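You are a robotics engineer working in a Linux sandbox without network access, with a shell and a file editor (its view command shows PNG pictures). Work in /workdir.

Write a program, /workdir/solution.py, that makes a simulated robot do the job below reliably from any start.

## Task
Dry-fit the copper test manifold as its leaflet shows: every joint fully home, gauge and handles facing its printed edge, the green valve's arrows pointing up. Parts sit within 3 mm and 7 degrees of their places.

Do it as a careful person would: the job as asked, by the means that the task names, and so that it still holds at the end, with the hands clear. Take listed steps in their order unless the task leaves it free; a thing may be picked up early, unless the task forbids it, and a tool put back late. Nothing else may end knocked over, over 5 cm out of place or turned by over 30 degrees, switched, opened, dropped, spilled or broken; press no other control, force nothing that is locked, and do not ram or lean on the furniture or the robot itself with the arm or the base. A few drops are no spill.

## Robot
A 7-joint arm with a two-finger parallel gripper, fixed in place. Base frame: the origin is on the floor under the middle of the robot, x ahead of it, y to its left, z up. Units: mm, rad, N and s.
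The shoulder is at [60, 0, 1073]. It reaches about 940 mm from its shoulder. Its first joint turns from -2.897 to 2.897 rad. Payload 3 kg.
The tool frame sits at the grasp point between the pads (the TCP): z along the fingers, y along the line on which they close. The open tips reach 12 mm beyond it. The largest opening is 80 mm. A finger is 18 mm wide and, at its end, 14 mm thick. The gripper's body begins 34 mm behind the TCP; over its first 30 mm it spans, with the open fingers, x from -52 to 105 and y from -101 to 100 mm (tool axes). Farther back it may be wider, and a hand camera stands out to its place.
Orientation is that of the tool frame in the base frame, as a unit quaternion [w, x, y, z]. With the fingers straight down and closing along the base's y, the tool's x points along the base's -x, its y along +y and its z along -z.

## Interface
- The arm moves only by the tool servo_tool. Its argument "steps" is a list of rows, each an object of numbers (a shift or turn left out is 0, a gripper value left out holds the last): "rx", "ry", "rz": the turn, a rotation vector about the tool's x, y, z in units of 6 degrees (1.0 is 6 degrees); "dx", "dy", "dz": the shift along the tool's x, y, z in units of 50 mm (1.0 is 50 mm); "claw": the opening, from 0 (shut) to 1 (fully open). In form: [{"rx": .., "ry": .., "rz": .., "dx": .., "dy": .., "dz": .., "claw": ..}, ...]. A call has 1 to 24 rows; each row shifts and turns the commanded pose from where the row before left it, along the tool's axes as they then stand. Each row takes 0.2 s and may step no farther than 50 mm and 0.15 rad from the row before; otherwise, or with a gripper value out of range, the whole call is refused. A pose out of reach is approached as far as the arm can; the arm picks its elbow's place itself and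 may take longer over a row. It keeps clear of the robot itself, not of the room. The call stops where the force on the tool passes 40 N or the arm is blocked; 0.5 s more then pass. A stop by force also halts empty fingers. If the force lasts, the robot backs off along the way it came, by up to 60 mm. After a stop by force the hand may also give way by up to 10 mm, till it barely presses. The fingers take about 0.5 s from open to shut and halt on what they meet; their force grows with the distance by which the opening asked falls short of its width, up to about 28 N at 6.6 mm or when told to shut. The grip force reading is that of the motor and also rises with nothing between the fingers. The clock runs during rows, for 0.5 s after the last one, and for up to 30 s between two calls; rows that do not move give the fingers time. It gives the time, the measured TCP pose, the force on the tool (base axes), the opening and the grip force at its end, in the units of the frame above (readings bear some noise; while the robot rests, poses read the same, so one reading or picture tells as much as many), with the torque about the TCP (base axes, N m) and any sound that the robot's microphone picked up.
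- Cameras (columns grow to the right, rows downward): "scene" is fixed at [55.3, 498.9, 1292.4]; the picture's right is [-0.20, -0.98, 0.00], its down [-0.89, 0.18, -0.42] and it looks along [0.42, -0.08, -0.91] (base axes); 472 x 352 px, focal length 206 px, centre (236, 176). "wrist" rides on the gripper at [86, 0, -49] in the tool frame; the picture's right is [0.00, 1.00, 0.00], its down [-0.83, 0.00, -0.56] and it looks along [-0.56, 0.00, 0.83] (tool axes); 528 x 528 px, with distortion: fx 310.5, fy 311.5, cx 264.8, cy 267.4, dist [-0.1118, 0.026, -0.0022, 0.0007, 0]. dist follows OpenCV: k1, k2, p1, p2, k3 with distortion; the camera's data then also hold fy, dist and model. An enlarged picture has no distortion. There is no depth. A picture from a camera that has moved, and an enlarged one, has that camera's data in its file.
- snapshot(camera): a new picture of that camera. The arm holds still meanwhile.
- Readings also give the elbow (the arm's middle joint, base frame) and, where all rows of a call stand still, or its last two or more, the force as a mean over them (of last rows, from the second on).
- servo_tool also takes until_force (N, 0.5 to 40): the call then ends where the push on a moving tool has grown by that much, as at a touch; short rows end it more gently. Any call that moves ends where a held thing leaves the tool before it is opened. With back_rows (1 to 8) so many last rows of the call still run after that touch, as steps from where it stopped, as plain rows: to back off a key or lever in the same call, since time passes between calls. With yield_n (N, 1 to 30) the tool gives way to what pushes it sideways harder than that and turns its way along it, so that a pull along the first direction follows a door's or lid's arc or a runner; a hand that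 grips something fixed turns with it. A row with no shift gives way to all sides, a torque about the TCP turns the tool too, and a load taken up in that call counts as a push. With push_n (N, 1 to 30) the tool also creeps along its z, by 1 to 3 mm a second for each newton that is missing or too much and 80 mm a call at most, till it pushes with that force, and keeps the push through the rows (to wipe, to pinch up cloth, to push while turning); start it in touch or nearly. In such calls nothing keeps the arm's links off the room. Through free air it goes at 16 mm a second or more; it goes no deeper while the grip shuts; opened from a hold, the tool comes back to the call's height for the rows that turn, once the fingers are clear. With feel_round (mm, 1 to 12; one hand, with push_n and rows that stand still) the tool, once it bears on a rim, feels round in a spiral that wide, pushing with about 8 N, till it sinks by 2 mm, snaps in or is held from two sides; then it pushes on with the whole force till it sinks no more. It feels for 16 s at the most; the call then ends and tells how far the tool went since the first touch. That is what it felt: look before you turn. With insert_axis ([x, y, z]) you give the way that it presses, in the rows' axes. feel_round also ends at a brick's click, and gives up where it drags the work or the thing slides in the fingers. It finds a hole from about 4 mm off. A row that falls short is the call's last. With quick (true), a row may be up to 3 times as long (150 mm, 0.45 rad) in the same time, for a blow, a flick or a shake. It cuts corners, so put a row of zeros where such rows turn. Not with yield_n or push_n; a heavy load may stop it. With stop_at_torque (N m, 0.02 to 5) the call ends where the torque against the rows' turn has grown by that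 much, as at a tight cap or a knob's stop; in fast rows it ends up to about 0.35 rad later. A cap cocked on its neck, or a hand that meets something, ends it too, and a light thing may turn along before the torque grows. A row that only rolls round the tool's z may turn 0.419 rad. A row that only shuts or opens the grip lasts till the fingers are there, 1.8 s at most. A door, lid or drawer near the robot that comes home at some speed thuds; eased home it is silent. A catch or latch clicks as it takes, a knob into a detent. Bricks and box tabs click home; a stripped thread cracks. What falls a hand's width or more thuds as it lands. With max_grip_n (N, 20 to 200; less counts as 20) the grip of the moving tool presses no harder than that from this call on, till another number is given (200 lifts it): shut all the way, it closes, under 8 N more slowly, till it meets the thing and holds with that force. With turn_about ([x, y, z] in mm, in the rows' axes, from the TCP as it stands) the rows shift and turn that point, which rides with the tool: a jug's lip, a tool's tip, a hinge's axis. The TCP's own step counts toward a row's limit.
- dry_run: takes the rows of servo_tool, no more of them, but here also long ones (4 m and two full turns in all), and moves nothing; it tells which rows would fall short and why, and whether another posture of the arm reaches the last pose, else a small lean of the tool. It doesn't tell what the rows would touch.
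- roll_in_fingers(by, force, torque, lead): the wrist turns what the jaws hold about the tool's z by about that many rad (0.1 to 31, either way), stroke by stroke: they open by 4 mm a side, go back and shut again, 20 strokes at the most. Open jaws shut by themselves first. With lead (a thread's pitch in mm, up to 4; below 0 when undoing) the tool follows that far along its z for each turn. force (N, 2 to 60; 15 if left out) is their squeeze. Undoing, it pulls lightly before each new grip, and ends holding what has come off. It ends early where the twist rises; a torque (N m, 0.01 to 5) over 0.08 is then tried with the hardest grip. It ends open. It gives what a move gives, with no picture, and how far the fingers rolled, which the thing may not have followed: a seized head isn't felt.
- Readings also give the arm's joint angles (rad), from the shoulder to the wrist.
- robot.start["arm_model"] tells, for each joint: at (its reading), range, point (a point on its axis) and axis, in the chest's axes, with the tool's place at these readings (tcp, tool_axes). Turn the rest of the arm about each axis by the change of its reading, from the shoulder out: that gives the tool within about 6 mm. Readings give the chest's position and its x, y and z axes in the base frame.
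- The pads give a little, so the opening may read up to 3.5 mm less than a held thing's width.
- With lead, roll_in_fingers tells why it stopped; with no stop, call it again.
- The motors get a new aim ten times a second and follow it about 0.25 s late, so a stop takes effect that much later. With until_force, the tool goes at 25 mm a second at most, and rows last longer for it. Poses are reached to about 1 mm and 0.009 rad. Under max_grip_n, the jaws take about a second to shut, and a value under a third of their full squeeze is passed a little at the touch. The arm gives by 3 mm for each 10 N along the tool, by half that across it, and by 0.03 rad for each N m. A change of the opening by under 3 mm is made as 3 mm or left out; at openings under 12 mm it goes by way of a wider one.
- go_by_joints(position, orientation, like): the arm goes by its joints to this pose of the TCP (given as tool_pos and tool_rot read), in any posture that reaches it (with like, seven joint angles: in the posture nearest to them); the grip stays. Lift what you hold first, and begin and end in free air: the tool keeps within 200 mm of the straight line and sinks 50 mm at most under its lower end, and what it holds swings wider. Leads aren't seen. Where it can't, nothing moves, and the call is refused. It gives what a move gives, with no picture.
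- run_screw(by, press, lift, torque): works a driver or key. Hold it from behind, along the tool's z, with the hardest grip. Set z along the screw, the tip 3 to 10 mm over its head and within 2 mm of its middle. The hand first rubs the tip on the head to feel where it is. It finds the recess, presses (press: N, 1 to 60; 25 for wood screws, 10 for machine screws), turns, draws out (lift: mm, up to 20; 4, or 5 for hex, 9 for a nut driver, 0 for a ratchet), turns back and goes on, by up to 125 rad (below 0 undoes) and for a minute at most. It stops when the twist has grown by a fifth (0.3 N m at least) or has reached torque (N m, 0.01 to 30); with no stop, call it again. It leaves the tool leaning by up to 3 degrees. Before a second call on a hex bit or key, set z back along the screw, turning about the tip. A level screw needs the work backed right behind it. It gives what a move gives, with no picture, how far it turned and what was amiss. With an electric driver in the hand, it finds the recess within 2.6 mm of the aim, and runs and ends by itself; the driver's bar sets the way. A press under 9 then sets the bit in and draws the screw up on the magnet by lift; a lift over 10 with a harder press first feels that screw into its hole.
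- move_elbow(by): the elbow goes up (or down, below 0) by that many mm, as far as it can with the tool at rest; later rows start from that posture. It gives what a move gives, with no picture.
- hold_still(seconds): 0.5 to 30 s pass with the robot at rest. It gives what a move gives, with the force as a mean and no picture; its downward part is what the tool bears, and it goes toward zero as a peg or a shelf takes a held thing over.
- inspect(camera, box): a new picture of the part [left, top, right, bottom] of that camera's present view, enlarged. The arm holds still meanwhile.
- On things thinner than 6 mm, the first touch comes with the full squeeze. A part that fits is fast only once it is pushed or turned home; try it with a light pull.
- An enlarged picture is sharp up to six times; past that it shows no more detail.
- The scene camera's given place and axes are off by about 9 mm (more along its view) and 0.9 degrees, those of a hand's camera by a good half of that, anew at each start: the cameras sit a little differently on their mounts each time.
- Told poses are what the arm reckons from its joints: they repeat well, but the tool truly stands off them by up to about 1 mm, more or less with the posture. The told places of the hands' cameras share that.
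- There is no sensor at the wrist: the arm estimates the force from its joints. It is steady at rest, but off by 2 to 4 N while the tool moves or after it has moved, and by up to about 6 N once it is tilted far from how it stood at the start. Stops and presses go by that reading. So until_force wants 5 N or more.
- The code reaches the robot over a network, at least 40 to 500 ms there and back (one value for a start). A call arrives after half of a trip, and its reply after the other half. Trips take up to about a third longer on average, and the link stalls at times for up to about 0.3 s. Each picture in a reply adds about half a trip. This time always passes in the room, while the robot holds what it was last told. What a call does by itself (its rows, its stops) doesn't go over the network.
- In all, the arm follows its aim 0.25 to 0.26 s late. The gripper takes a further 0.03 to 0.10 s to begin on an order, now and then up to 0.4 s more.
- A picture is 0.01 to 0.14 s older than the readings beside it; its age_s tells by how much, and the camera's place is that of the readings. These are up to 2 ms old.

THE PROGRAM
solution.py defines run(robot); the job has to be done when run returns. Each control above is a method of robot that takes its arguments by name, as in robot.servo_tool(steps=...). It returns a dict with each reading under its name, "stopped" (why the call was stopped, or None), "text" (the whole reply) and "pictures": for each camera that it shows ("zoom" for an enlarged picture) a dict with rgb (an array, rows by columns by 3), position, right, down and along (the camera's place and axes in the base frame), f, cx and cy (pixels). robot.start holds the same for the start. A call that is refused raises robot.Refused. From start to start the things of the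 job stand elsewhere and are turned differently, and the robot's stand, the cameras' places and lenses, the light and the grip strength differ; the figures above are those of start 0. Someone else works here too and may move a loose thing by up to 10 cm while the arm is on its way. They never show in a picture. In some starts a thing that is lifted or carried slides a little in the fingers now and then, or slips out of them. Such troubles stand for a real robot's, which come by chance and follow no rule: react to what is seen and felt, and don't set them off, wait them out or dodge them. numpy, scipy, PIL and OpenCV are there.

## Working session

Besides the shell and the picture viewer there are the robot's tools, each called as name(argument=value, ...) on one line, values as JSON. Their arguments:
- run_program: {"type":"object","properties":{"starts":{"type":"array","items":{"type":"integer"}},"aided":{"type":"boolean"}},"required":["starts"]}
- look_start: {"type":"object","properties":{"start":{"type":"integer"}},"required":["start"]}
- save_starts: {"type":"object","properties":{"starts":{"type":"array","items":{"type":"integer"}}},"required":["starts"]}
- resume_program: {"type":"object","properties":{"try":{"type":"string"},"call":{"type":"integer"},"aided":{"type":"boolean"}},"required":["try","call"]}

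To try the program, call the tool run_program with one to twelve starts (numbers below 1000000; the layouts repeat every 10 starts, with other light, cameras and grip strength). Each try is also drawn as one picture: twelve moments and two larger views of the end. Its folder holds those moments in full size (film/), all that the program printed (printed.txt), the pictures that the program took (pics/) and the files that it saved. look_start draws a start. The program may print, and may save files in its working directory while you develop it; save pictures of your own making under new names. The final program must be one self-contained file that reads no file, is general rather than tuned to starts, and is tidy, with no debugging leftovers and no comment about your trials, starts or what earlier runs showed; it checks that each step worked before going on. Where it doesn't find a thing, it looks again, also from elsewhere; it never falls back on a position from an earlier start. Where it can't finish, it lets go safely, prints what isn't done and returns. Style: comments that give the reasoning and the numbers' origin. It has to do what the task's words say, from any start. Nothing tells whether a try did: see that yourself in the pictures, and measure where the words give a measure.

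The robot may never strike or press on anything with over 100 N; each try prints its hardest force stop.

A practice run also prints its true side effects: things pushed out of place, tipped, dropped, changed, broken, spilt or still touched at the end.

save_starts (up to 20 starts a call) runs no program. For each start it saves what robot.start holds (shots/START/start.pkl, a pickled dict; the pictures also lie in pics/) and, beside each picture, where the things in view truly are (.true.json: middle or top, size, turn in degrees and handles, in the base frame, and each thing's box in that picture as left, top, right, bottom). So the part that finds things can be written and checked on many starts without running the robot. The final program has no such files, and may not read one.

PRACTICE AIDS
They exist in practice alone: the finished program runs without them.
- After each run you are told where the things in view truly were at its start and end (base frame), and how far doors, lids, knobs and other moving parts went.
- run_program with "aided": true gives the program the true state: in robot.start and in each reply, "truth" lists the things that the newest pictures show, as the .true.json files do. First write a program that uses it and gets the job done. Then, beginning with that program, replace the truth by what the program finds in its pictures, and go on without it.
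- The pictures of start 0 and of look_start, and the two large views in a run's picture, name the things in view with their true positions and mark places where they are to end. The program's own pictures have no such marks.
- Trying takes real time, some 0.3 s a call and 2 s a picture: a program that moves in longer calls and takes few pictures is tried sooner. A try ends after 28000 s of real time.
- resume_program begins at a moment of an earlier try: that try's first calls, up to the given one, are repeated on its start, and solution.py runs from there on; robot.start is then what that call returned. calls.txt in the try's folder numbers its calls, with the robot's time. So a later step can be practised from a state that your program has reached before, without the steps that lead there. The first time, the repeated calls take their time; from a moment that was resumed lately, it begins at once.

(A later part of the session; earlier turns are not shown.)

```bash
cd /workdir; ls; wc -l src/*.py; grep -n "=====" runs/035_start115/log.txt | head -60
```

```text
dev
pics
runs
shots
solution.py
src
start0
view
   290 src/a_geom.py
   226 src/b_models.py
   246 src/c_view.py
   151 src/d_arm.py
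   212 src/e_search.py
   340 src/f_scene.py
   336 src/g_plan.py
   175 src/h_arm.py
   702 src/i_job.py
  2678 total
22:[45 205s] ===== the short riser over socket 1 82.20
30:[67 232s] ===== the short riser over socket 1 151.30
38:[85 254s] ===== the short riser over socket 1 187.70
48:[111 284s] ===== the short riser over socket 1 236.20
51:[115 288s] ===== the short riser over socket 5 246.20
61:[137 307s] ===== the short riser over socket 5 284.50
64:[141 310s] ===== the medium riser over socket 2 290.50
74:[164 334s] ===== the medium riser over socket 2 328.60
77:[168 338s] ===== the medium riser over socket 3 336.00
88:[192 362s] ===== the medium riser over socket 3 378.70
91:[196 365s] ===== the long riser over socket 4 386.50
101:[222 391s] ===== the long riser over socket 4 432.50
104:[226 394s] ===== the ball cock over socket 1 438.10
109:[233 404s] ===== the ball cock over socket 1 454.20
121:[257 428s] ===== the ball cock over socket 1 493.90
124:[261 432s] ===== the ball cock over socket 5 502.60
136:[285 454s] ===== the ball cock over socket 5 541.90
139:[290 458s] ===== the wheel valve over socket 2 550.60
151:[313 485s] ===== the wheel valve over socket 2 591.50
154:[317 489s] ===== the check valve over socket 3 598.20
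167:[345 515s] ===== the check valve over socket 3 648.80
171:[349 519s] ===== the short riser over socket 1 655.70
183:[375 542s] ===== the short riser over socket 1 697.70
186:[379 546s] ===== the short riser over socket 5 703.80
198:[404 574s] ===== the short riser over socket 5 755.60
201:[409 578s] ===== the hose tail over socket 2 764.10
213:[438 607s] ===== the hose tail over socket 2 816.30
216:[442 611s] ===== the short riser over socket 3 822.30
224:[460 633s] ===== the short riser over socket 3 860.50
236:[485 657s] ===== the short riser over socket 3 902.70
239:[489 660s] ===== the silencer over socket 5 908.30
251:[514 685s] ===== the silencer over socket 5 950.20
258:[534 702s] ===== the gauge over socket 1 980.50
270:[559 733s] ===== the gauge over socket 1 1025.90
281:[595 766s] ===== the return bend over socket 3 and 4 1081.80
289:[618 787s] ===== the return bend over socket 3 and 4 1122.20
297:[641 811s] ===== the return bend over socket 3 and 4 1168.60
305:[659 828s] ===== the return bend over socket 3 and 4 1196.70
313:[680 849s] ===== the return bend over socket 3 and 4 1229.80
321:[702 874s] ===== the return bend over socket 3 and 4 1270.20
329:[727 900s] ===== the return bend over socket 3 and 4 1317.80
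337:[745 919s] ===== the return bend over socket 3 and 4 1350.60
345:[763 937s] ===== the return bend over socket 3 and 4 1381.30
351:[776 953s] ===== the return bend over socket 3 and 4 1406.80
355:[783 960s] ===== the return bend over socket 3 and 4 1419.30
363:[801 975s] ===== the return bend over socket 3 and 4 1448.50
371:[821 993s] ===== the return bend over socket 3 and 4 1481.30
379:[843 1017s] ===== the return bend over socket 3 and 4 1527.60
387:[869 1039s] ===== the return bend over socket 3 and 4 1572.80
395:[890 1059s] ===== the return bend over socket 3 and 4 1609.10
404:[913 1087s] ===== the return bend over socket 3 and 4 1656.30
416:[939 1116s] ===== the short riser over socket 5 1709.60
419:[943 1120s] ===== the silencer over socket 5 1716.70
431:[971 1160s] ===== the ball cock over socket 5 1775.00
434:[978 1167s] ===== the short riser over socket 5 1790.00
446:[1006 1205s] ===== the short riser over socket 5 1843.60
449:[1013 1211s] ===== the ball cock over socket 5 1857.90
460:[1041 1266s] ===== the long riser over socket 4 1928.00
468:[1064 1289s] ===== the long riser over socket 4 1971.50
478:[1091 1317s] ===== the long riser over socket 4 2022.30
```

```bash
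cd /workdir; sed -n 268,420p runs/035_start115/log.txt | cut -c1-220
```

```text
[552 725s] joint [-0.4   0.79] 0.76 [-152.29   -1.73]
[555 730s] touch 0.65 (0.30 -0.80 1.30)
[559 733s] ===== the gauge over socket 1 1025.90
[563 738s]    options (887.80 953.13) (0.80 0.86)
[563 738s] verify the gauge over socket 1 [-0.39 -1.41  0.28] [-0.07 -0.97] -0.03 0.86 0.79 T:[ 0.3 -0.2 -0.4] yaw -1.0 tilt 1/1 T:[-1.5 -1.4 -0.1] yaw -1.0 tilt 1/0
[565 741s] pick [-0.06  0.11  0.06] 0.79 0.77 1.00 0.81 T:[ 0.4 -0.4 -0.5] yaw -1.2 tilt 1/1
[569 744s] grip 21.60 22.00 [-0.5   0.58 -0.18]
[579 752s]    options (779.43 989.44) (0.64 0.74)
[579 752s] verify the gauge over socket 1 [-0.73 -1.29  0.9 ] [ 0.19 -1.16] 1.03 0.74 0.80 T:[ 0.4 -0.4 -1. ] yaw -1.1 tilt 1/1 T:[-1.5 -1.4 -0.1] yaw -0.0 tilt 1/0
[581 754s] pick [-0.02 -0.   -0.17] 0.70 0.83 1.00 0.80 T:[ 0.4 -0.4 -0.8] yaw -1.1 tilt 1/1
[585 757s] grip 21.60 22.00 [-0.49 -0.14 -0.48]
[595 766s]    options (910.53 1246.34) (0.69 0.88)
[595 766s] verify the gauge over socket 1 [ 0.33 -1.1   0.3 ] [ 0.25 -1.16] -0.26 0.88 0.80 T:[ 0.5  0.3 -0.4] yaw 0.2 tilt 1/1 T:[-0.5 -1.4 -0.1] yaw -0.0 tilt 1/0
[595 766s] ===== the return bend over socket 3 and 4 1081.80
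[599 770s] examine return bend [-120. -159.   33.] ((return bend [-120. -160.   32.] 0.86 (((retur 2480 0.86) (retur -399 0.17)) 2.00 0.93) T:[-0.1 -0.1  0.4] yaw 179.5 tilt 0/0))
[599 771s] move True 0.13 16.50 0 [-2. -0. 56.] lean (0 0)
[602 773s] pick [-0.18  0.27 -0.11] 0.84 0.89 1.00 0.94 T:[ 0.1 -0.4  0.5] yaw -0.4 tilt 0/0
[606 776s] grip 16.00 16.50 [ 0.46 -0.25 -0.35]
[607 776s]   reply stopped in row 2: the held thing left the tool; the commanded pose is now the measured one stopped in row 2: the held thing left the tool; the commanded pose is now the measured one
[618 787s] search_near ((return bend [-117. -152.   10.] 0.87))
[618 787s] MISHAP the return bend slipped out of the fingers 
[618 787s] ===== the return bend over socket 3 and 4 1122.20
[625 794s] examine return bend [-117. -152.   10.] ((return bend [-117. -152.    9.] 0.82 (((retur 2515 0.82) (retur -924 0.20)) 2.00 0.90) T:[-1.4  0.2 -0.8] yaw 180.0 tilt 93/93))
[625 796s] move False 2.05 20.00 0 [-9. 38.  8.] lean (3 0)
[629 801s] pick [-0.4   0.23 -0.23] 0.75 0.87 1.00 0.94 T:[-1.   0.  -0.5] yaw 180.0 tilt 93/93
[633 804s] grip 19.20 20.00 [ 0.76  0.63 -0.35]
[636 807s] load [ 0.27 -0.03 -0.06] [ 0.14  0.53 -0.48] 0.92 0.92
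[636 807s]     T:[-0.4 -0.9 -0.4] yaw 179.4 tilt 90/90
[638 810s] put [0.02 0.71 0.34]
[641 811s] ===== the return bend over socket 3 and 4 1168.60
[645 815s] examine return bend [ -90. -160.   11.] ((return bend [ -91. -159.    9.] 0.88 (((retur 2248 0.88) (retur -631 0.17)) 2.00 0.90) T:[-0.6 -1.2 -0.7] yaw 0.1 tilt 93/93))
[645 817s] move False 2.02 20.00 0 [-9. 38.  8.] lean (3 0)
[647 819s] pick [ 0.08 -0.05  0.09] 0.87 0.86 1.00 0.93 T:[-0.6 -1.2 -0.8] yaw -179.9 tilt 93/93
[651 822s] grip 19.20 20.00 [-0.02 -0.64 -0.41]
[654 825s] load [ 0.17 -0.07  0.14] [-0.12 -0.07 -0.01] 0.93 0.93
[654 825s]     T:[-0.1 -1.  -0.5] yaw -179.9 tilt 90/90
[656 827s] put [0.37 0.21 0.18]
[659 828s] ===== the return bend over socket 3 and 4 1196.70
[663 833s] examine return bend [ -90. -160.   10.] ((return bend [ -90. -158.    9.] 0.87 (((retur 2325 0.87) (retur -576 0.15)) 2.00 0.91) T:[-0.1 -0.8 -0.6] yaw -179.9 tilt 93/93))
[663 835s] move False 2.18 20.00 0 [-9. 38.  8.] lean (3 0)
[665 837s] pick [-0.09 -0.06 -0.18] 0.87 0.87 1.00 0.94 T:[ 0.  -0.7 -0.4] yaw -179.9 tilt 93/93
[669 840s] grip 19.20 20.00 [-0.04 -0.14 -0.9 ]
[675 845s] load [-0.06 -0.12  0.01] [-0.11  0.01 -0.36] 0.92 0.92
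[675 845s]     T:[-0.3 -0.8  0.4] yaw -179.7 tilt 90/90
[677 847s] put [ 0.94 -0.26  0.02]
[680 849s] ===== the return bend over socket 3 and 4 1229.80
[686 856s] examine return bend [   1. -160.   10.] ((return bend [   1. -159.    9.] 0.88 (((retur 2411 0.88) (retur -1179 0.15)) 2.00 0.90) T:[-0.8 -1.2 -0.5] yaw -179.7 tilt 93/92))
[686 858s] move False 2.11 20.00 0 [-9. 38.  8.] lean (2 0)
[688 860s] pick [ 0.09  0.21 -0.14] 0.88 0.88 1.00 0.87 T:[-0.9 -1.4 -0.3] yaw -179.7 tilt 93/93
[692 862s] grip 19.40 20.00 [ 0.29 -0.13  0.13]
[697 870s] load [ 0.05 -0.08 -0.37] [ 0.05 -0.    0.07] 0.92 0.92
[697 870s]     T:[ 0.5 -0.4  0.3] yaw -179.8 tilt 90/90
[699 872s] put [0.33 0.61 0.03]
[702 874s] ===== the return bend over socket 3 and 4 1270.20
[709 880s] examine return bend [  90. -149.   10.] ((return bend [  90. -150.   10.] 0.81 (((retur 2500 0.81) (retur -614 0.18)) 2.00 0.91) T:[ 0.7 -0.2 -0.8] yaw 179.6 tilt 93/93))
[709 881s] move False 2.08 20.00 0 [-9. 38.  8.] lean (3 0)
[713 885s] pick [-0.37  0.06  0.11] 0.78 0.88 1.00 0.86 T:[ 1.  -0.2 -0.9] yaw 179.7 tilt 93/92
[717 888s] grip 19.20 20.00 [-0.12 -0.48 -0.2 ]
[722 896s] load [-0.32 -0.02  0.01] [ 0.11 -0.53 -0.05] 0.88 0.88
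[722 896s]     T:[-1.3 -0.2 -0.8] yaw 179.9 tilt 91/91
[724 898s] put [-0.55  0.39  0.31]
[727 900s] ===== the return bend over socket 3 and 4 1317.80
[731 904s] examine return bend [  89. -150.   10.] ((return bend [  90. -149.   10.] 0.76 (((retur 2589 0.70) (retur -867 0.17)) 2.00 0.90) T:[-1.  -0.1 -1.4] yaw -179.6 tilt 93/93))
[731 906s] move False 2.35 20.00 0 [-9. 38.  8.] lean (3 0)
[733 909s] pick [-0.14  0.09 -0.66] 0.81 0.87 1.00 0.94 T:[-0.9 -0.2 -0.7] yaw -179.8 tilt 93/93
[737 912s] grip 19.20 20.00 [-0.49  0.12  0.23]
[740 915s] load [-0.18 -0.07  0.25] [-0.3   0.05 -0.13] 0.91 0.91
[740 915s]     T:[-1.1 -0.6  0.1] yaw 179.8 tilt 90/90
[742 917s] put [-0.67  0.33  0.41]
[745 919s] ===== the return bend over socket 3 and 4 1350.60
[749 923s] examine return bend [  89. -150.   10.] ((return bend [  89. -150.   10.] 0.87 (((retur 2316 0.78) (retur -732 0.17)) 2.00 0.89) T:[-1.  -1.4 -1. ] yaw 180.0 tilt 93/93))
[749 925s] move False 2.04 20.00 0 [-9. 38.  8.] lean (3 0)
[751 928s] pick [-0.03  0.25 -0.23] 0.87 0.87 1.00 0.90 T:[-1.  -1.7 -0.7] yaw 179.9 tilt 93/93
[755 930s] grip 19.20 20.00 [-0.56 -0.09  0.1 ]
[758 934s] load [ 0.16 -0.01  0.06] [-0.    0.12 -0.31] 0.88 0.88
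[758 934s]     T:[-1.3 -0.4 -0.4] yaw 179.7 tilt 90/90
[760 936s] put [ 0.03 -0.17 -0.13]
[763 937s] ===== the return bend over socket 3 and 4 1381.30
[767 941s] examine return bend [  90. -150.   10.] ((return bend [  90. -149.    9.] 0.79 (((retur 2611 0.79) (retur -859 0.19)) 2.00 0.90) T:[-1.  -0.8 -0.8] yaw -179.6 tilt 93/93))
[767 943s] move False 2.11 20.00 0 [-9. 38.  8.] lean (3 0)
[769 946s] pick [-0.18 -0.24 -0.39] 0.73 0.88 1.00 0.90 T:[-0.8 -0.6 -0.4] yaw -179.7 tilt 93/93
[773 949s] grip 19.20 20.00 [0.01 0.2  0.02]
[776 953s] MISHAP the robot refused a move (it found no way there; nothing moved) 
[776 953s] ===== the return bend over socket 3 and 4 1406.80
[778 957s] load [-0.12 -0.12  0.37] [-0.3   0.29 -0.36] 0.92 0.92
[778 957s]     T:[-0.8 -1.  -0.3] yaw 179.9 tilt 89/90
[780 958s] put [-0.13 -0.54 -0.29]
[783 960s] ===== the return bend over socket 3 and 4 1419.30
[787 963s] examine return bend [ 140. -150.   10.] ((return bend [ 140. -149.    9.] 0.88 (((retur 2407 0.88) (retur -806 0.17)) 2.00 0.91) T:[-0.  -0.9 -0.6] yaw 179.6 tilt 93/93))
[787 965s] move False 2.08 20.00 0 [-9. 38.  8.] lean (3 0)
[789 967s] pick [-0.01  0.18 -0.23] 0.86 0.85 1.00 0.91 T:[-0.  -1.1 -0.4] yaw 179.7 tilt 93/93
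[793 970s] grip 19.20 20.00 [-0.7  -0.57 -0.7 ]
[796 972s] load [ 0.23 -0.03 -0.05] [-0.15 -0.34  0.09] 0.90 0.90
[796 972s]     T:[-0.4 -1.4  0.6] yaw -180.0 tilt 90/90
[798 974s] put [ 0.5   0.22 -0.21]
[801 975s] ===== the return bend over socket 3 and 4 1448.50
[805 979s] examine return bend [ 140. -150.   10.] ((return bend [ 140. -149.    8.] 0.75 (((retur 2165 0.75) (retur -743 0.18)) 2.00 0.85) T:[-0.2 -1.2  0.5] yaw 0.5 tilt 93/92))
[805 981s] move False 2.01 20.00 0 [-9. 38.  8.] lean (2 0)
[809 984s] pick [ 0.24 -0.    0.46] 0.79 0.85 1.00 0.95 T:[-0.4 -1.2  0. ] yaw -179.7 tilt 93/93
[813 986s] grip 19.40 20.00 [-0.57 -0.35  0.04]
[816 989s] load [-0.11 -0.03 -0.41] [-0.05 -0.15  0.11] 0.89 0.89
[816 989s]     T:[-0.4 -0.3  0.5] yaw -180.0 tilt 90/90
[818 991s] put [-0.69 -0.23 -0.52]
[821 993s] ===== the return bend over socket 3 and 4 1481.30
[827 1000s] examine return bend [ 140. -151.    9.] ((return bend [ 140. -150.   10.] 0.87 (((retur 2412 0.88) (retur -818 0.14)) 2.00 0.90) T:[-1.1 -0.2 -0.9] yaw 180.0 tilt 93/93))
[827 1002s] move False 1.98 20.00 0 [-9. 38.  8.] lean (3 0)
[829 1004s] pick [-0.1  -0.01  0.23] 0.87 0.85 1.00 0.96 T:[-1.  -0.1 -1.1] yaw 180.0 tilt 93/93
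[833 1007s] grip 19.40 20.00 [-0.11  0.36  1.05]
[838 1013s] load [-0.17 -0.11  0.56] [-0.21 -0.23 -0.19] 0.93 0.93
[838 1013s]     T:[ 0.5 -0.3 -0.9] yaw 179.7 tilt 90/90
[840 1015s] put [0.14 0.04 0.33]
[843 1017s] ===== the return bend over socket 3 and 4 1527.60
[849 1021s] examine return bend [ 140. -150.   10.] ((return bend [ 140. -151.    9.] 0.80 (((retur 2367 0.81) (retur -822 0.17)) 2.00 0.88) T:[ 0.7  0.  -0.6] yaw 0.1 tilt 93/92))
[849 1023s] move False 2.00 20.00 0 [-9. 38.  8.] lean (2 0)
[854 1027s] pick [-0.23  0.   -0.03] 0.84 0.88 1.00 0.88 T:[ 1.   0.  -0.6] yaw -179.9 tilt 93/93
[858 1029s] grip 19.40 20.00 [-0.21  0.28  0.59]
[864 1035s] load [ 0.03 -0.05 -0.55] [-0.03 -0.34 -0.19] 0.91 0.91
[864 1035s]     T:[-1.5 -0.8  0.4] yaw 179.7 tilt 90/90
[866 1037s] put [0.09 0.62 0.37]
[869 1039s] ===== the return bend over socket 3 and 4 1572.80
[873 1042s] examine return bend [ 140. -149.   10.] ((return bend [ 140. -149.    9.] 0.84 (((retur 2477 0.83) (retur -724 0.17)) 2.00 0.92) T:[-1.3 -0.5 -0.6] yaw -179.7 tilt 93/93))
[873 1045s] move False 2.06 20.00 0 [-9. 38.  8.] lean (3 0)
[875 1047s] pick [0.07 0.18 0.02] 0.84 0.86 1.00 0.89 T:[-1.4 -0.7 -0.6] yaw -179.8 tilt 93/93
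[879 1050s] grip 19.40 20.00 [-1.09  0.11  0.01]
[885 1055s] load [ 0.08  0.02 -0.4 ] [ 0.06 -0.04  0.18] 0.90 0.90
[885 1055s]     T:[-0.9  0.7 -0.2] yaw 179.9 tilt 90/90
[887 1058s] put [-0.25 -0.28  0.34]
[890 1059s] ===== the return bend over socket 3 and 4 1609.10
[894 1063s] examine return bend [ 140. -151.   10.] ((return bend [ 141. -150.    9.] 0.77 (((retur 2515 0.77) (retur -1207 0.15)) 2.00 0.89) T:[-1.1 -0.  -0.8] yaw -179.5 tilt 93/93))
[894 1066s] move False 2.12 20.00 0 [ 10. -38.   8.] lean (3 0)
[896 1068s] pick [0.02 0.03 0.19] 0.74 0.72 1.00 0.79 T:[-1.2 -0.1 -1. ] yaw -179.5 tilt 93/92
[900 1071s] grip 19.20 20.00 [ 0.32  0.34 -0.33]
[903 1076s]   reply stopped in row 19: the held thing left the tool; the commanded pose is now the measured one heard: thud
stopped in row 19: the held thing left the tool; the commanded pose is now the measured one
[913 1087s] search_near ((return bend [188. -56.  17.] 0.87))
[913 1087s] MISHAP the return bend slipped out of the fingers 
[913 1087s] ===== the return bend over socket 3 and 4 1656.30
[917 1091s] examine return bend [188. -56.  17.] ((return bend [187. -55.  17.] 0.80 (((retur 2365 0.79) (retur -760 0.18)) 2.00 0.87) T:[-1.1 -0.8 -0.6] yaw -0.2 tilt 107/107))
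[917 1095s] aside silencer the silencer over socket 5
[921 1100s]    options (614.12 630.40) (0.92 0.91)
[921 1100s] verify the silencer over socket 5 [ 0.02 -0.75  0.2 ] [-0.3  -1.04] 0.00 0.92 0.87 T:[-0.8  0.3 -0.7] yaw - tilt 1/1 T:[-1.8 -0.5 -0.5] yaw - tilt 1/0
[921 1101s] move False 0.71 24.00 0 [-0. -0. 24.] lean (1 0)
[923 1103s] pick [-0.19  0.17  0.06] 0.87 0.88 1.00 0.81 T:[-0.6  0.1 -0.8] yaw - tilt 1/1
[927 1105s] grip 23.00 24.00 [ 0.24  0.35 -0.71]
[929 1108s] draw off short riser 0.68 0.53
[934 1113s] load [-0.58 -0.   -0.08] [ 0.05 -0.92 -0.  ] 0.80 0.80
[934 1113s]     T:[-0.3  0.4  0.3] yaw - tilt 1/1
[936 1115s] put [0.48 0.49 0.23]
[939 1116s] ===== the short riser over socket 5 1709.60
[943 1120s]    options (280.18 284.23) (0.85 0.84)
[943 1120s] verify the short riser over socket 5 [-0.26 -1.98  0.6 ] [-0.44 -1.54] 0.00 0.85 0.75 T:[ 0.4  0.1 -0.9] yaw - tilt 2/2 T:[-1.8 -1.5 -0.3] yaw - tilt 2/0
[943 1120s] ===== the silencer over socket 5 1716.70
[947 1124s] examine return bend [187. -55.  17.] ((return bend [187. -55.  17.] 0.80 (((retur 2354 0.80) (retur -516 0.21)) 2.00 0.87) T:[-0.9 -1.1 -0.5] yaw -0.2 tilt 107/107))
```

```bash
cd /workdir; cat src/i_job.py
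```

```text
# ----------------------------------------------------------------------------- the job

HOVER = 13.0        # a part waits so far over its joint; the camera then still sees the rim below it
ASIDE = 130.0       # a part put down keeps so far from the sockets, out of the hand's way there
CLEARLY = 0.55      # with so many of its edges met, it's known how a part sits in the hand


class Lost(Exception):
    """The job can't go on."""


def attempt(action, *arguments):
    """Does something and tells whether it went as planned. Numerical errors count as mishaps too:
    they come of pictures that show too little, and the next ones will differ."""
    try:
        action(*arguments)
    except (Mishap, ValueError, cv2.error) as mishap:
        log('MISHAP', mishap, '' if isinstance(mishap, Mishap) else __import__('traceback').format_exc())  # dev
        print(f'Set back: {mishap}.')
        return False
    return True


class Job:
    def __init__(self, robot):
        self.arm = Arm(robot)
        self.planner, self.scene = self.arm.planner, None
        self.touched = False    # whether the hand has touched anything since the last inspection
        self.reseated = Counter()
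        self.trapped = None     # a part that the hand couldn't get at
        self.unfound = Counter()    # the kinds that the last search of the whole bench left missing

    def things(self, *without):
        return self.scene.things(*without) if self.scene else []

    # ---- looking

    def tour(self, target, number, distances, pitches, radius=None, subject=None, lowest=0.0):
        """Pictures of a target from so many directions, as different as the arm can make them
        and, if there is a subject, with as little as possible in front of it."""
        arm, things = self.arm, self.things()
        poses, looks, costs = self.planner.viewpoints(arm.camera, target, distances, pitches, things, lowest)
        costs += 0.3 * RANDOM.random(len(costs))    # so that looking again isn't looking the same way
        if subject is not None:
            probes = apply(subject.pose, subject.kind.probes[:16])
            near = [(t.kind.shape, inverse(t.pose)) for t in self.things(subject) if t.distance(target) < 200]
            for i, eye in enumerate(apply(poses, arm.camera.in_tool[None, :3, 3])[:, 0]):
                hidden = [shape.hides(apply(into, eye), apply(into, probes), 3) for shape, into in near]
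                costs[i] += 2.5 * np.any(hidden, 0).mean()
        views = []
        while len(views) < number and np.isfinite(costs).any():
            swing = np.abs(arm.chain.roll(poses) - arm.chain.roll(arm.tool))
            best = np.argmin(costs + 0.12 * swing)
            try:
                arm.go(poses[best], things)
            except Mishap:
                log('view', sys.exc_info()[1])  # dev
                costs[best] = np.inf
                continue
            views.append(arm.picture(None if radius is None else target, radius))
            costs += 3 * ramp(angle_between(looks, looks[best]), 1.1, 0)
        if subject is not None and not views:
            raise Mishap(f'the camera cannot get a look at the {subject.kind.name}')
        return views

    def overview(self, target, number):
        """Whole pictures from above everything on the bench."""
        return self.tour(target, number, (400, 460), (55, 68, 82), lowest=self.scene.bench + 295)

    def get_bearings(self):
        """Finds the manifold, calibrates the camera on it and surveys the bench."""
        arm, shoulder = self.arm, self.arm.chain.shoulder
        arm.shift(Z * max(arm.ceiling - 30 - arm.tool[2, 3], 1))
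        pads = []
        for opening, box in ((24, [165, 320, 365, 520]), (80, [90, 178, 440, 528])):
            arm.open(opening)
            pads.append(arm.camera.take(arm.robot.inspect(camera='wrist', box=box)['pictures']['zoom'], arm.opening))
        views, manifold = [], None
        for azimuths in ((60, 22, -16), (-55, 3, 41, 100), (-95, 140)):
            for azimuth in np.radians(azimuths):
                place = shoulder + rot(Z * azimuth) @ (430, 0, 10)
                arm.go(pose(downward(azimuth, -0.15), place), [])
                views.append(arm.picture())
            arm.camera.cast = arm.camera.cast + bench_tint(views)
            manifold = find_manifold(views)
            if manifold:
                break
        else:
            raise Lost('the manifold was not found')
        scene = self.scene = Scene(manifold)
        self.planner.bench = scene.bench
        for _ in range(3):
            for x in (400, 190, -30, -240, -440):
                views += self.overview(apply(manifold.pose, (x, -30, 30)), 3)
            arm.camera.cast = arm.camera.cast + bench_tint(views)
            scene.manifold = calibrate(arm.camera, manifold, views, pads)
            if scene.manifold.merit > 0.5:
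                break
            arm.camera.error = np.eye(4)
            manifold = scene.manifold = find_manifold(views) or manifold
        else:
            raise Lost('the pictures of the manifold do not agree')
        self.planner.bench, arm.ceiling = scene.bench, scene.bench + 340
        scene.find_furniture(views)
        scene.review(views, apply(scene.manifold.pose, (-40, -40, 55)), (1100, 560, 100))
        scene.map_bench(views)
        report(self)  # dev

    def search_near(self, point):
        """Looks over the bench round a point for parts that have been moved or have fallen."""
        middle = np.append(point[:2], self.scene.bench + 30)
        before = list(self.scene.loose)  # dev
        self.scene.review(self.overview(middle, 4), middle + 40 * Z, (520, 520, 130))
        log('search_near', [(t.kind.name, self.scene.local(t.centre).round(), round(t.merit, 2)) for t in self.scene.loose if t not in before])  # dev

    def search_all(self):
        """Looks over the bench again, bit by bit and from closer by, till no part is missing."""
        scene = self.scene
        scene.loose = scene.needed()
        for x, y in [*product((-100, 130, -330, 350, -530), [20]), *product((-420, -140, 140, 400), [-170]), (560, 0)]:
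            middle = apply(scene.manifold.pose, (x, y, 35))
            views = self.tour(middle, 4, (300, 380), (45, 65, 85))
            scene.review(views, middle + 70 * Z, (360, 420, 200))
            log('search_all', x, y, [(t.kind.name, self.scene.local(t.centre).round(), round(t.merit, 2)) for t in scene.loose])  # dev
            if not scene.missing():
                break
        self.unfound = scene.missing()

    def examine(self, part):
        """Looks closely at a part and its neighbours. Gives the part as it's found afresh, and
        the views; it may also turn out to be gone, or to be another kind. What stands behind it
        can fool two views, so it takes four to tell that."""
        scene, middle, found = self.scene, part.centre, [part]

        def nearest(things):
            return min(things, key=lambda thing: np.linalg.norm(thing.centre - middle))

        for number in (2, 4):
            views = self.tour(middle, number, (240, 320), (38, 52, 70), 70 + part.kind.shape.reach, nearest(found))
            scene.loose = [thing for thing in scene.loose if thing not in found]
            found = scene.review(views, middle, (150, 150, 70 + 2 * part.kind.shape.reach))
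            log('examine', part.kind.name, scene.local(middle).round(), [(t.kind.name, scene.local(t.centre).round(), round(t.merit, 2), t.note, tr(t)) for t in found])  # dev
            same = [thing for thing in found if thing.kind is part.kind and scene.credible(thing)]
            if same or not found:
                break
        if not same:
            self.search_near(middle)
            raise Mishap(f'the {part.kind.name} is not where it was seen')
        part = nearest(same)
        if part.kind is CHECK and arrow_vote(part, views, self.things(part)) < 0:
            part.pose = part.pose @ CHECK.flip(X)
        return part, views

    # ---- choosing

    def slot_pose(self, slot):
        return self.scene.manifold.pose @ slot.pose

    def spots(self, part, things):
        """A few free places on the bench, near the part and out of the way, with a fee for each."""
        scene = self.scene
        places = scene.places[(scene.off_row(scene.places) > ASIDE) & (scene.local(scene.places)[:, 1] < 100)]
        free = np.minimum(gap(places + 18 * Z, things, 100), 100)
        radius = np.linalg.norm((places - self.arm.chain.shoulder)[:, :2], axis=1)
        fees = (100 - free) / 40 + np.linalg.norm(places - part.centre, axis=1) / 500 + np.abs(radius - 560) / 400
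        # The hand has to lean to raise a lying part, and needs room for that.
        fees += 3 * ramp(gap(places, [t for t in scene.loose if t.lies and t in things], 220), 220, 120)
        fees[free < part.kind.shape.reach + 8] = np.inf
        chosen = []
        while len(chosen) < 5 and np.isfinite(fees).any():
            chosen.append((places[fees.argmin()], fees.min()))
            fees[np.linalg.norm(places - chosen[-1][0], axis=1) < 90] = np.inf
        return chosen

    def resting_places(self, part, things, rests, chance=0.0):
        """The End at which the part rests on a free spot, turned like one of the rests."""
        spots, shape, poses, fees = self.spots(part, things), part.kind.shape, [], []
        for rest in rests:
            foot = np.append((rest @ shape.centre)[:2], (shape.skin(3) @ rest[2]).min())
            for turn in rot(np.outer(np.arange(16) * np.pi / 8, Z)):
                for place, fee in spots:
                    poses.append(pose(turn @ rest, place - turn @ foot))
                    fees.append(fee + chance * RANDOM.random())
        if not poses:
            raise Mishap('there is no free spot on the bench')
        return End(np.array(poses), fees - np.min(fees), 0.5)

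    def plan_move(self, part, slot=None):
        """The next Move for a part, or None, and whether it goes into the slot. It does if the part
        is of that kind and one grip serves both ends at ease; else the part is put where it can be
        gripped better, standing if it can be. Each such stop on the bench costs 2."""
        kind, things, plan, options = part.kind, self.things(part), self.planner.plan, [(np.inf, None, False)]
        hold = self.planner.take(part, things)
        if hold is None:
            return None, False

        def least():
            return min(option[0] for option in options)

        here = End(alike(part), 0.0, 0.5, hold.skew)
        ends = [(self.resting_places(part, things, [kind.standing]), 2)]
        if slot and kind is slot.kind and not hold.skew:
            ends.insert(0, (End(self.slot_pose(slot) @ equivalents(kind, flips=kind is BEND), 0.0, 1.0), 0))
        for end, toll in ends:
            if least() > 4 and (move := plan(part, things, end, here)):
                options.append((move.cost + toll, move, toll == 0))
        # Else it's first laid where it can be raised from; that place is found from the far end.
        for rests in [kind.lying] + ([] if kind.spins else [[part.pose[:3, :3]]]):
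            for end, toll in ends[::-1]:
                if least() > 6.5 and (later := plan(part, things, end, self.resting_places(part, things, rests))):
                    if move := plan(part, things, End(later.source @ equivalents(kind), 0.0, 0.5), here):
                        options.append((move.cost + 1 + (later.cost + toll) / 2 + 3, move, False))
        # As a last resort, any other place and face may do better than this one.
        for rests in (kind.lying, alike(part)[:1, :3, :3]):
            if least() < np.inf:
                break
            if move := plan(part, things, self.resting_places(part, things, rests, 2), here, 14):
                options.append((move.cost, move, False))
        return min(options, key=lambda option: option[0])[1:]

    def access(self, part, things):
        """What it costs to take hold of a part; 5 stands for all that's worse."""
        move = self.planner.plan(part, things, limit=5)
        return move.cost if move else 5

    def choose(self, kind):
        """Of the loose parts of a kind, one that is easy to take and near the sockets."""
        def rank(part):
            return min(self.scene.off_row(part.centre) / 70, 3)

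        parts = sorted((part for part in self.scene.needed() if part.kind is kind), key=rank)
        best, least = parts[0], np.inf
        for part in parts if len(parts) > 1 else []:
            if rank(part) < least and (cost := rank(part) + self.access(part, self.things(part))) < least:
                best, least = part, cost
        return best

    def in_the_way(self, chosen):
        """A part that lies where a slot is, or that the hand would no longer get at with ease once
        the slots before its own are filled."""
        empty = [slot for slot in SLOTS if slot not in self.scene.fitted]
        for part in self.scene.needed():
            own = max((i for i, slot in enumerate(empty) if slot.kind is part.kind), default=len(empty))
            ghosts = [Thing(slot.kind, self.slot_pose(slot)) for slot in empty[:own]]
            away = gap(part.skin(6), ghosts, 220).min()
            # For a part far out, the arm stretches low over the bench.
            far = np.linalg.norm((part.centre - self.arm.chain.shoulder)[:2]) > 760
            if part is chosen or (away > (220 if part.lies else 120) and not far):
                continue
            later = self.access(part, self.things(part, chosen) + ghosts)
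            if away < 4 or (later > 1.8 and later > self.access(part, self.things(part)) + 1):
                return part
            if later == 5 and part.lies and self.access(part, self.things(*self.scene.loose) + ghosts) == 5:
                return part

    def blocker(self, part, works):
        """The next part to take away so that something `works` among the things that are left, or
        None. All other parts are thought away, and put back one by one as long as it still works:
        first the fitted ones, from the bottom up."""
        fitted = self.scene.fitted
        below = {fitted[slot]: [fitted.get(other) for other in slot.below] for slot in SLOTS if slot in fitted}
        gone = [*below, *(t for t in self.scene.needed() if t is not part)]
        if works(self.things(part, *gone)) is None:
            return None
        for thing in list(gone):
            rest = [t for t in gone if t is not thing]
            if not set(below.get(thing, ())) & set(gone) and works(self.things(part, *rest)) is not None:
                gone = rest
        tops = [t for t in gone[::-1] if not any(t in lower for lower in below.values())]
        return next((t for t in tops if self.planner.take(t, self.things(t))), None)

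    def pushes(self, part):
        """Ways for the fingertips to push a lying part along its axis, a little off that, or across
        it, the best first: to where it can be gripped, or at least to a freer and nearer place."""
< truncated lines 277-398 >
... * (self.scene.bench - arm.load.skin(3)[:, 2].min()))
        arm.settle(shifted(tool, Z * (10 if arm.held.merit > CLEARLY else 30)))
        arm.land(shifted(tool, -Z * 12), 5, 1.5, early=14.5)
        log('put', (arm.tool - tool)[:3, 3])  # dev
        self.scene.loose.append(arm.load)
        self.withdraw()

    def unload(self):
        """Gets the hand free after a mishap: the load goes down standing, or as it hangs, or else
        with the fingers straight down, where it may tip over as they open."""
        arm, things = self.arm, self.things()
        for rest in (arm.held.kind.standing, arm.load.pose[:3, :3], downward(0) @ arm.held.pose[:3, :3]):
            goals, fees, *_ = self.resting_places(arm.load, things, [rest])
            # The fingertips may reach a little lower than the part does.
            goals, fees = np.concatenate([goals, shifted(goals, 5 * Z)]), np.concatenate([fees, fees + 5])
            goal = self.planner.place(arm.held, arm.loose_opening, things, goals, fees)
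            if goal is not None:
                return self.put_down(goal)
        raise Mishap(f'the {arm.held.kind.name} cannot be put down')

    def joint_pose(self, slot, goal, view):
        """The goal moved onto the joint as the view shows it; a stack may lean a little."""
        if not slot.below:
            plate = polish(self.scene.manifold, [view], [self.arm.load], [1, 1, 1e-3, 1e-5, 1e-5, 1e-5], (1.5, 0.7),
                           close_to=goal[:3, 3])
            return shifted(goal, (plate.pose - self.scene.manifold.pose)[:3, 3])
        mouths = []
        for below in slot.below:
            part = self.scene.fitted[below]
            seen = polish(part, [view], self.things(part) + [self.arm.load], SWAYING, (2, 1, 0.5))
            mouths.append(apply(seen.pose, Z * (part.kind.height - JOINT / 2)))
            log('joint', (seen.centre - part.centre)[:2], seen.merit, self.scene.local(mouths[-1])[:2])  # dev
        turn = np.eye(3)
        if len(mouths) == 2:
            turn = rot(Z * wrap(heading(mouths[1] - mouths[0]) - heading(self.scene.manifold.pose[:3, 0])))
        return pose(turn @ goal[:3, :3], np.append(np.mean(mouths, 0)[:2], goal[2, 3]))

    def line_up(self, slot, nominal):
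        """Holds the load just over its joint, by sight. Gives the pose in which it's home."""
        arm = self.arm
        for _ in range(5):
            view = self.check_load(apply(nominal, [(x, 0, 0) for x in slot.joints]))
            if arm.held.merit < CLEARLY:
                raise Mishap(f'the {slot.kind.name} cannot be made out in the fingers')
            goal = self.joint_pose(slot, nominal, view)
            tool = goal @ inverse(arm.held.pose)
            if self.planner.slack(tool[None], hand_points(arm.loose_opening), self.things())[0] < -2.5:
                raise Mishap(f'the {slot.kind.name} has slid too far in the fingers')
            if angle_between(arm.load.pose[:3, 2], goal[:3, 2]) > 0.2:
                self.carry(nominal, LIFT)       # so wide a turn of the hand needs a planned way
                continue
            hover = shifted(tool, Z * (JOINT + HOVER))
            off = np.abs(hover - arm.tool)[:3].dot([30, 30, 30, 1]).max()
            arm.settle(hover)
            if off < 5:
                return goal
        raise Mishap(f'the {slot.kind.name} keeps moving in the fingers')

    def push_home(self, goal):
        """Lowers the load into its joint by touch. Gives how far it stays above the goal."""
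        arm = self.arm

        def proud():
            return arm.load.pose[2, 3] - goal[2, 3]

        def press(within):
            if 0.8 < proud() < within:
                arm.feel(line(arm.tool, shifted(arm.tool, -Z * (proud() + 7)), 1), 16)
                log('push', proud(), arm.now['force'], (arm.load.pose - goal)[:2, 3])  # dev

        arm.feel(line(arm.tool, shifted(arm.tool, -Z * (proud() + 9)), 2), 7)
        log('touch', proud(), arm.now['force'])  # dev
        press(JOINT - 6)
        if proud() > 5:
            arm.servo([{}, {}], push_n=12, feel_round=5, insert_axis=(-Z @ arm.tool[:3, :3]).tolist())
            log('round', proud(), (arm.load.pose - goal)[:2, 3], arm.now['stopped'])  # dev
            press(JOINT - 4)
        return proud()

    def lean_of(self, slot, part):
        """How far a fitted part's axis, at half its height, lies beside its place."""
        middle = Z * part.kind.height / 2
        return (apply(part.pose, middle) - apply(self.slot_pose(slot), middle)) * (X + Y)

    def set_upright(self, slot):
        """Each joint has a degree of play, and a stack may stay as it's left. So the load is let go
        right over its socket, or rather a little behind: the handles pull toward the printed edge."""
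        if slot.below:
            self.arm.shift(np.clip(0.7 * self.scene.manifold.pose[:3, 1] - self.lean_of(slot, self.arm.load), -4, 4))

    def insert(self, slot, nominal):
        """Carries the load over its joint, lines it up and pushes it home."""
        arm = self.arm
        self.carry(nominal, LIFT)
        for highest in (5, 5, JOINT / 2):
            goal = self.line_up(slot, nominal)
            arm.shift(-Z * (HOVER - 4))
            # Well in, it's safe to let go; whether it's fully home is then seen from the side. It may sit
            # higher in the hand than the picture told, but if it meets nothing, it has missed the joint.
            if -7 < self.push_home(goal) < highest:
                self.set_upright(slot)
                self.scene.fitted[slot] = Thing(slot.kind, goal)
                return self.withdraw()
            arm.shift(Z * max(goal[2, 3] + JOINT + HOVER - arm.load.pose[2, 3], 1))
        self.scene.sound -= set(slot.below)
        raise Mishap(f'{slot.name} would not go home')

    # ---- checking

    def measure(self, slot, least=0.4):
        """Looks at a fitted part from the side, where its height shows; at least this share of its
        edges and colours must be there. Gives how far it stands above its place, how far it's
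        turned, and the views."""
        scene, part = self.scene, self.scene.fitted[slot]
        views = self.tour(part.centre, 2, (230, 320), (25, 40), part.kind.shape.reach + 25, part)
        seen = on_joint(part, views, self.things(part))
        _, right = scene.shows(seen, views, instead_of=part)
        fault = inverse(self.slot_pose(slot)) @ seen.pose
        turn = 0.0 if part.kind.spins or part.kind is BEND else heading(fault[:3, 0])
        log('verify', slot.name, fault[:3, 3], np.degrees(fault[:2, 2]), np.degrees(turn), seen.merit, right, tr(seen), tr(Thing(seen.kind, self.slot_pose(slot))))  # dev
        if min(seen.merit, right) < least:
            scene.forget(part)
            self.search_near(part.centre)
            raise Mishap(f'{slot.name} is not in its joint')
        scene.fitted[slot] = seen
        if part.kind is CHECK and arrow_vote(seen, views, self.things(seen)) < 0:
            scene.forget(seen)
            scene.loose.append(seen)
            raise Mishap("the check valve's arrows point down")
        return fault[2, 3], turn, views

    def reseat(self, slot, move, high, turn, views):
        """Takes hold of a fitted part where it is, turns it back, pushes it down and sets it upright."""
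        arm, part = self.arm, move.part
        self.grasp(move, views)
        try:
            axis = pose(p=part.centre * Z + part.pose[:3, 3] * (X + Y))
            turns = pose(rot(np.outer(np.linspace(0, -turn, int(abs(turn) / 0.03) + 2), Z)))
            path = axis @ turns @ inverse(axis) @ arm.tool
            slack = self.planner.slack(path, hand_points(arm.loose_opening), self.things())
            free = np.logical_and.accumulate(slack > -1)
            if free.sum() > 1:
                arm.feel(path[free], 12)
            arm.feel(line(arm.tool, shifted(arm.tool, -Z * (high + 7)), 1), 20 if high > 1 else 7)
            self.set_upright(slot)
        finally:
            self.scene.fitted[slot] = arm.load
            self.withdraw()

    def make_sure(self, slot):
        """Checks a fitted part, and puts it right if the hand can."""
        for tries_left in (2, 1, 0):
            high, turn, views = self.measure(slot)
            part, fault = self.scene.fitted[slot], max(high / 3, abs(turn) / np.radians(7))
            # The fault is a share of what the task allows; half of that is worth a correction. So is a lean
            # at the top of a stack, but for the handwheel's, whose weight takes up all play at once.
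            leans = part.kind in (GAUGE, SILENCER) and np.linalg.norm(self.lean_of(slot, part)) > 2
            worth_it = fault >= 0.5 or (leans and self.reseated[slot] < 2)
            if not (worth_it and tries_left and (move := self.planner.plan(part, self.things(part)))):
                break
            self.reseated[slot] += 1
            self.reseat(slot, move, high, turn, views)
        if fault > 0.9:
            raise Mishap(f'{slot.name} stays out of place')
        self.scene.sound.add(slot)

    # ---- the steps

    def handle(self, move, views, slot=None):
        """Picks a part up and puts it into a slot, or else on the bench."""
        log('move', bool(slot), move.cost, move.width, move.skew, inverse(move.grip)[:3, 3].round(), 'lean', [round(np.degrees(angle_between((T @ move.grip)[:3, 2], -Z))) for T in (move.source, move.goal)])  # dev
        source = self.scene.slot_of(move.part)
        self.grasp(move, views)
        if source:
            self.draw_off(source)
        self.arm.shift(Z * LIFT)
        if slot:
            self.insert(slot, move.goal)
        else:
            self.put_down(move.goal)

    def set_aside(self, part):
        """Takes a part out of the way, also one that is already fitted."""
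        scene = self.scene
        slot = scene.slot_of(part)
        log('aside', part.kind.name, slot and slot.name)  # dev
        if slot:
            *_, views = self.measure(slot)
            part = scene.fitted[slot]
            scene.sound -= set(slot.below)
        else:
            part, views = self.examine(part)
        move, _ = self.plan_move(part)
        if move is None:
            raise Mishap(f'the hand cannot get at the {part.kind.name}')
        self.handle(move, views)

    def free(self, part):
        """One step toward getting at a part: another is taken away, or else it's pushed."""
        other = self.blocker(part, lambda things: self.planner.take(part, things, 6))
        for way in [] if other else self.pushes(part)[:6]:
            if (start := self.planner.plan_push(part, way, self.things(part))) is not None:
                return self.nudge(part, start, way)
            if other := self.blocker(part, lambda things: self.planner.plan_push(part, way, things)):
                break
        if other is None:
            self.planner.refused.clear()    # what failed before gets another chance
            raise Mishap(f'the hand cannot get at the {part.kind.name}')
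        self.set_aside(other)

    def take_stock(self, slot):
        """Seeks missing parts at once, since the stacks may later hem them in. One that slipped over
        its joint may have dropped into it, so the slot itself is looked at first."""
        scene = self.scene

        def none_at_hand():
            return scene.missing()[slot.kind] == scene.wanted(slot.kind)

        self.unfound &= scene.missing()
        if slot.kind in scene.missing() - self.unfound or none_at_hand():
            scene.fitted[slot] = Thing(slot.kind, self.slot_pose(slot))
            try:
                return self.measure(slot, 0.6)
            except Mishap:
                scene.fitted.pop(slot, None)
        if scene.missing() - self.unfound or none_at_hand():
            self.search_all()
        if none_at_hand():
            raise Lost(f'no {slot.kind.name} can be found')

    def advance(self, slot):
        """One move of one part toward filling the slot."""
        self.take_stock(slot)
        if slot in self.scene.fitted:
            return
        # A part that is being freed comes first, or else what was taken off for it would be put back.
        part = self.trapped
        if part not in self.scene.loose:
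            part = self.choose(slot.kind)
            part = self.in_the_way(part) or part
        part, views = self.examine(part)
        move, direct = self.plan_move(part, slot)
        self.trapped = None if move else part
        if move:
            self.handle(move, views, slot if direct else None)
        else:
            self.free(part)

    def step(self, slot):
        """One step toward having a slot filled and checked."""
        arm = self.arm
        try:
            if arm.held:
                self.unload()
            elif slot in self.scene.fitted:
                self.make_sure(slot)
            else:
                self.advance(slot)
        except Dropped:
            where = arm.load.centre
            arm.open(80)
            self.search_near(where)
            raise

    def build(self):
        """Always works at the first slot that isn't filled and checked. Later work may turn a handle
        or lift a joint, so it ends with an inspection in which nothing has to be touched. The top
        parts' heights tell of all the joints below them."""
        if not any(attempt(self.get_bearings) for _ in range(3)):
            raise Lost('the bench could not be surveyed')
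        telling = {s for s in SLOTS if not s.kind.spins or all(s not in other.below for other in SLOTS)}
        steps = Counter()
        while True:
            self.touched = False
            while slot := next((slot for slot in SLOTS if slot not in self.scene.sound), None):
                log('=====', slot.name, self.arm.now['t'])  # dev
                steps[slot] += 1
                if steps[slot] > 25:
                    raise Lost(f'{slot.name} could not be fitted')
                attempt(self.step, slot)
            if not self.touched:
                return
            log('===== inspection', self.arm.now['t'])  # dev
            self.scene.sound -= telling

    def stand_clear(self):
        """Leaves the hand empty, high over the bench."""
        arm = self.arm
        if arm.held and not attempt(self.unload):
            # Straight down, till something bears the load.
            attempt(arm.feel, line(arm.tool, shifted(arm.tool, Z * (self.scene.bench - arm.tool[2, 3])), 2), 6)
            attempt(self.withdraw)
        attempt(arm.rise, self.things())


def run(robot):
    job = Job(robot)
    try:
        job.build()
    except Lost as trouble:
        print(f'Stopped, since {trouble}.')
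    job.stand_clear()
    undone = [slot.name for slot in SLOTS if not job.scene or slot not in job.scene.sound]
    print('Not done: ' + ', '.join(undone) + '.' if undone else 'The manifold is dry-fitted and checked.')
    finish(job)  # dev
```

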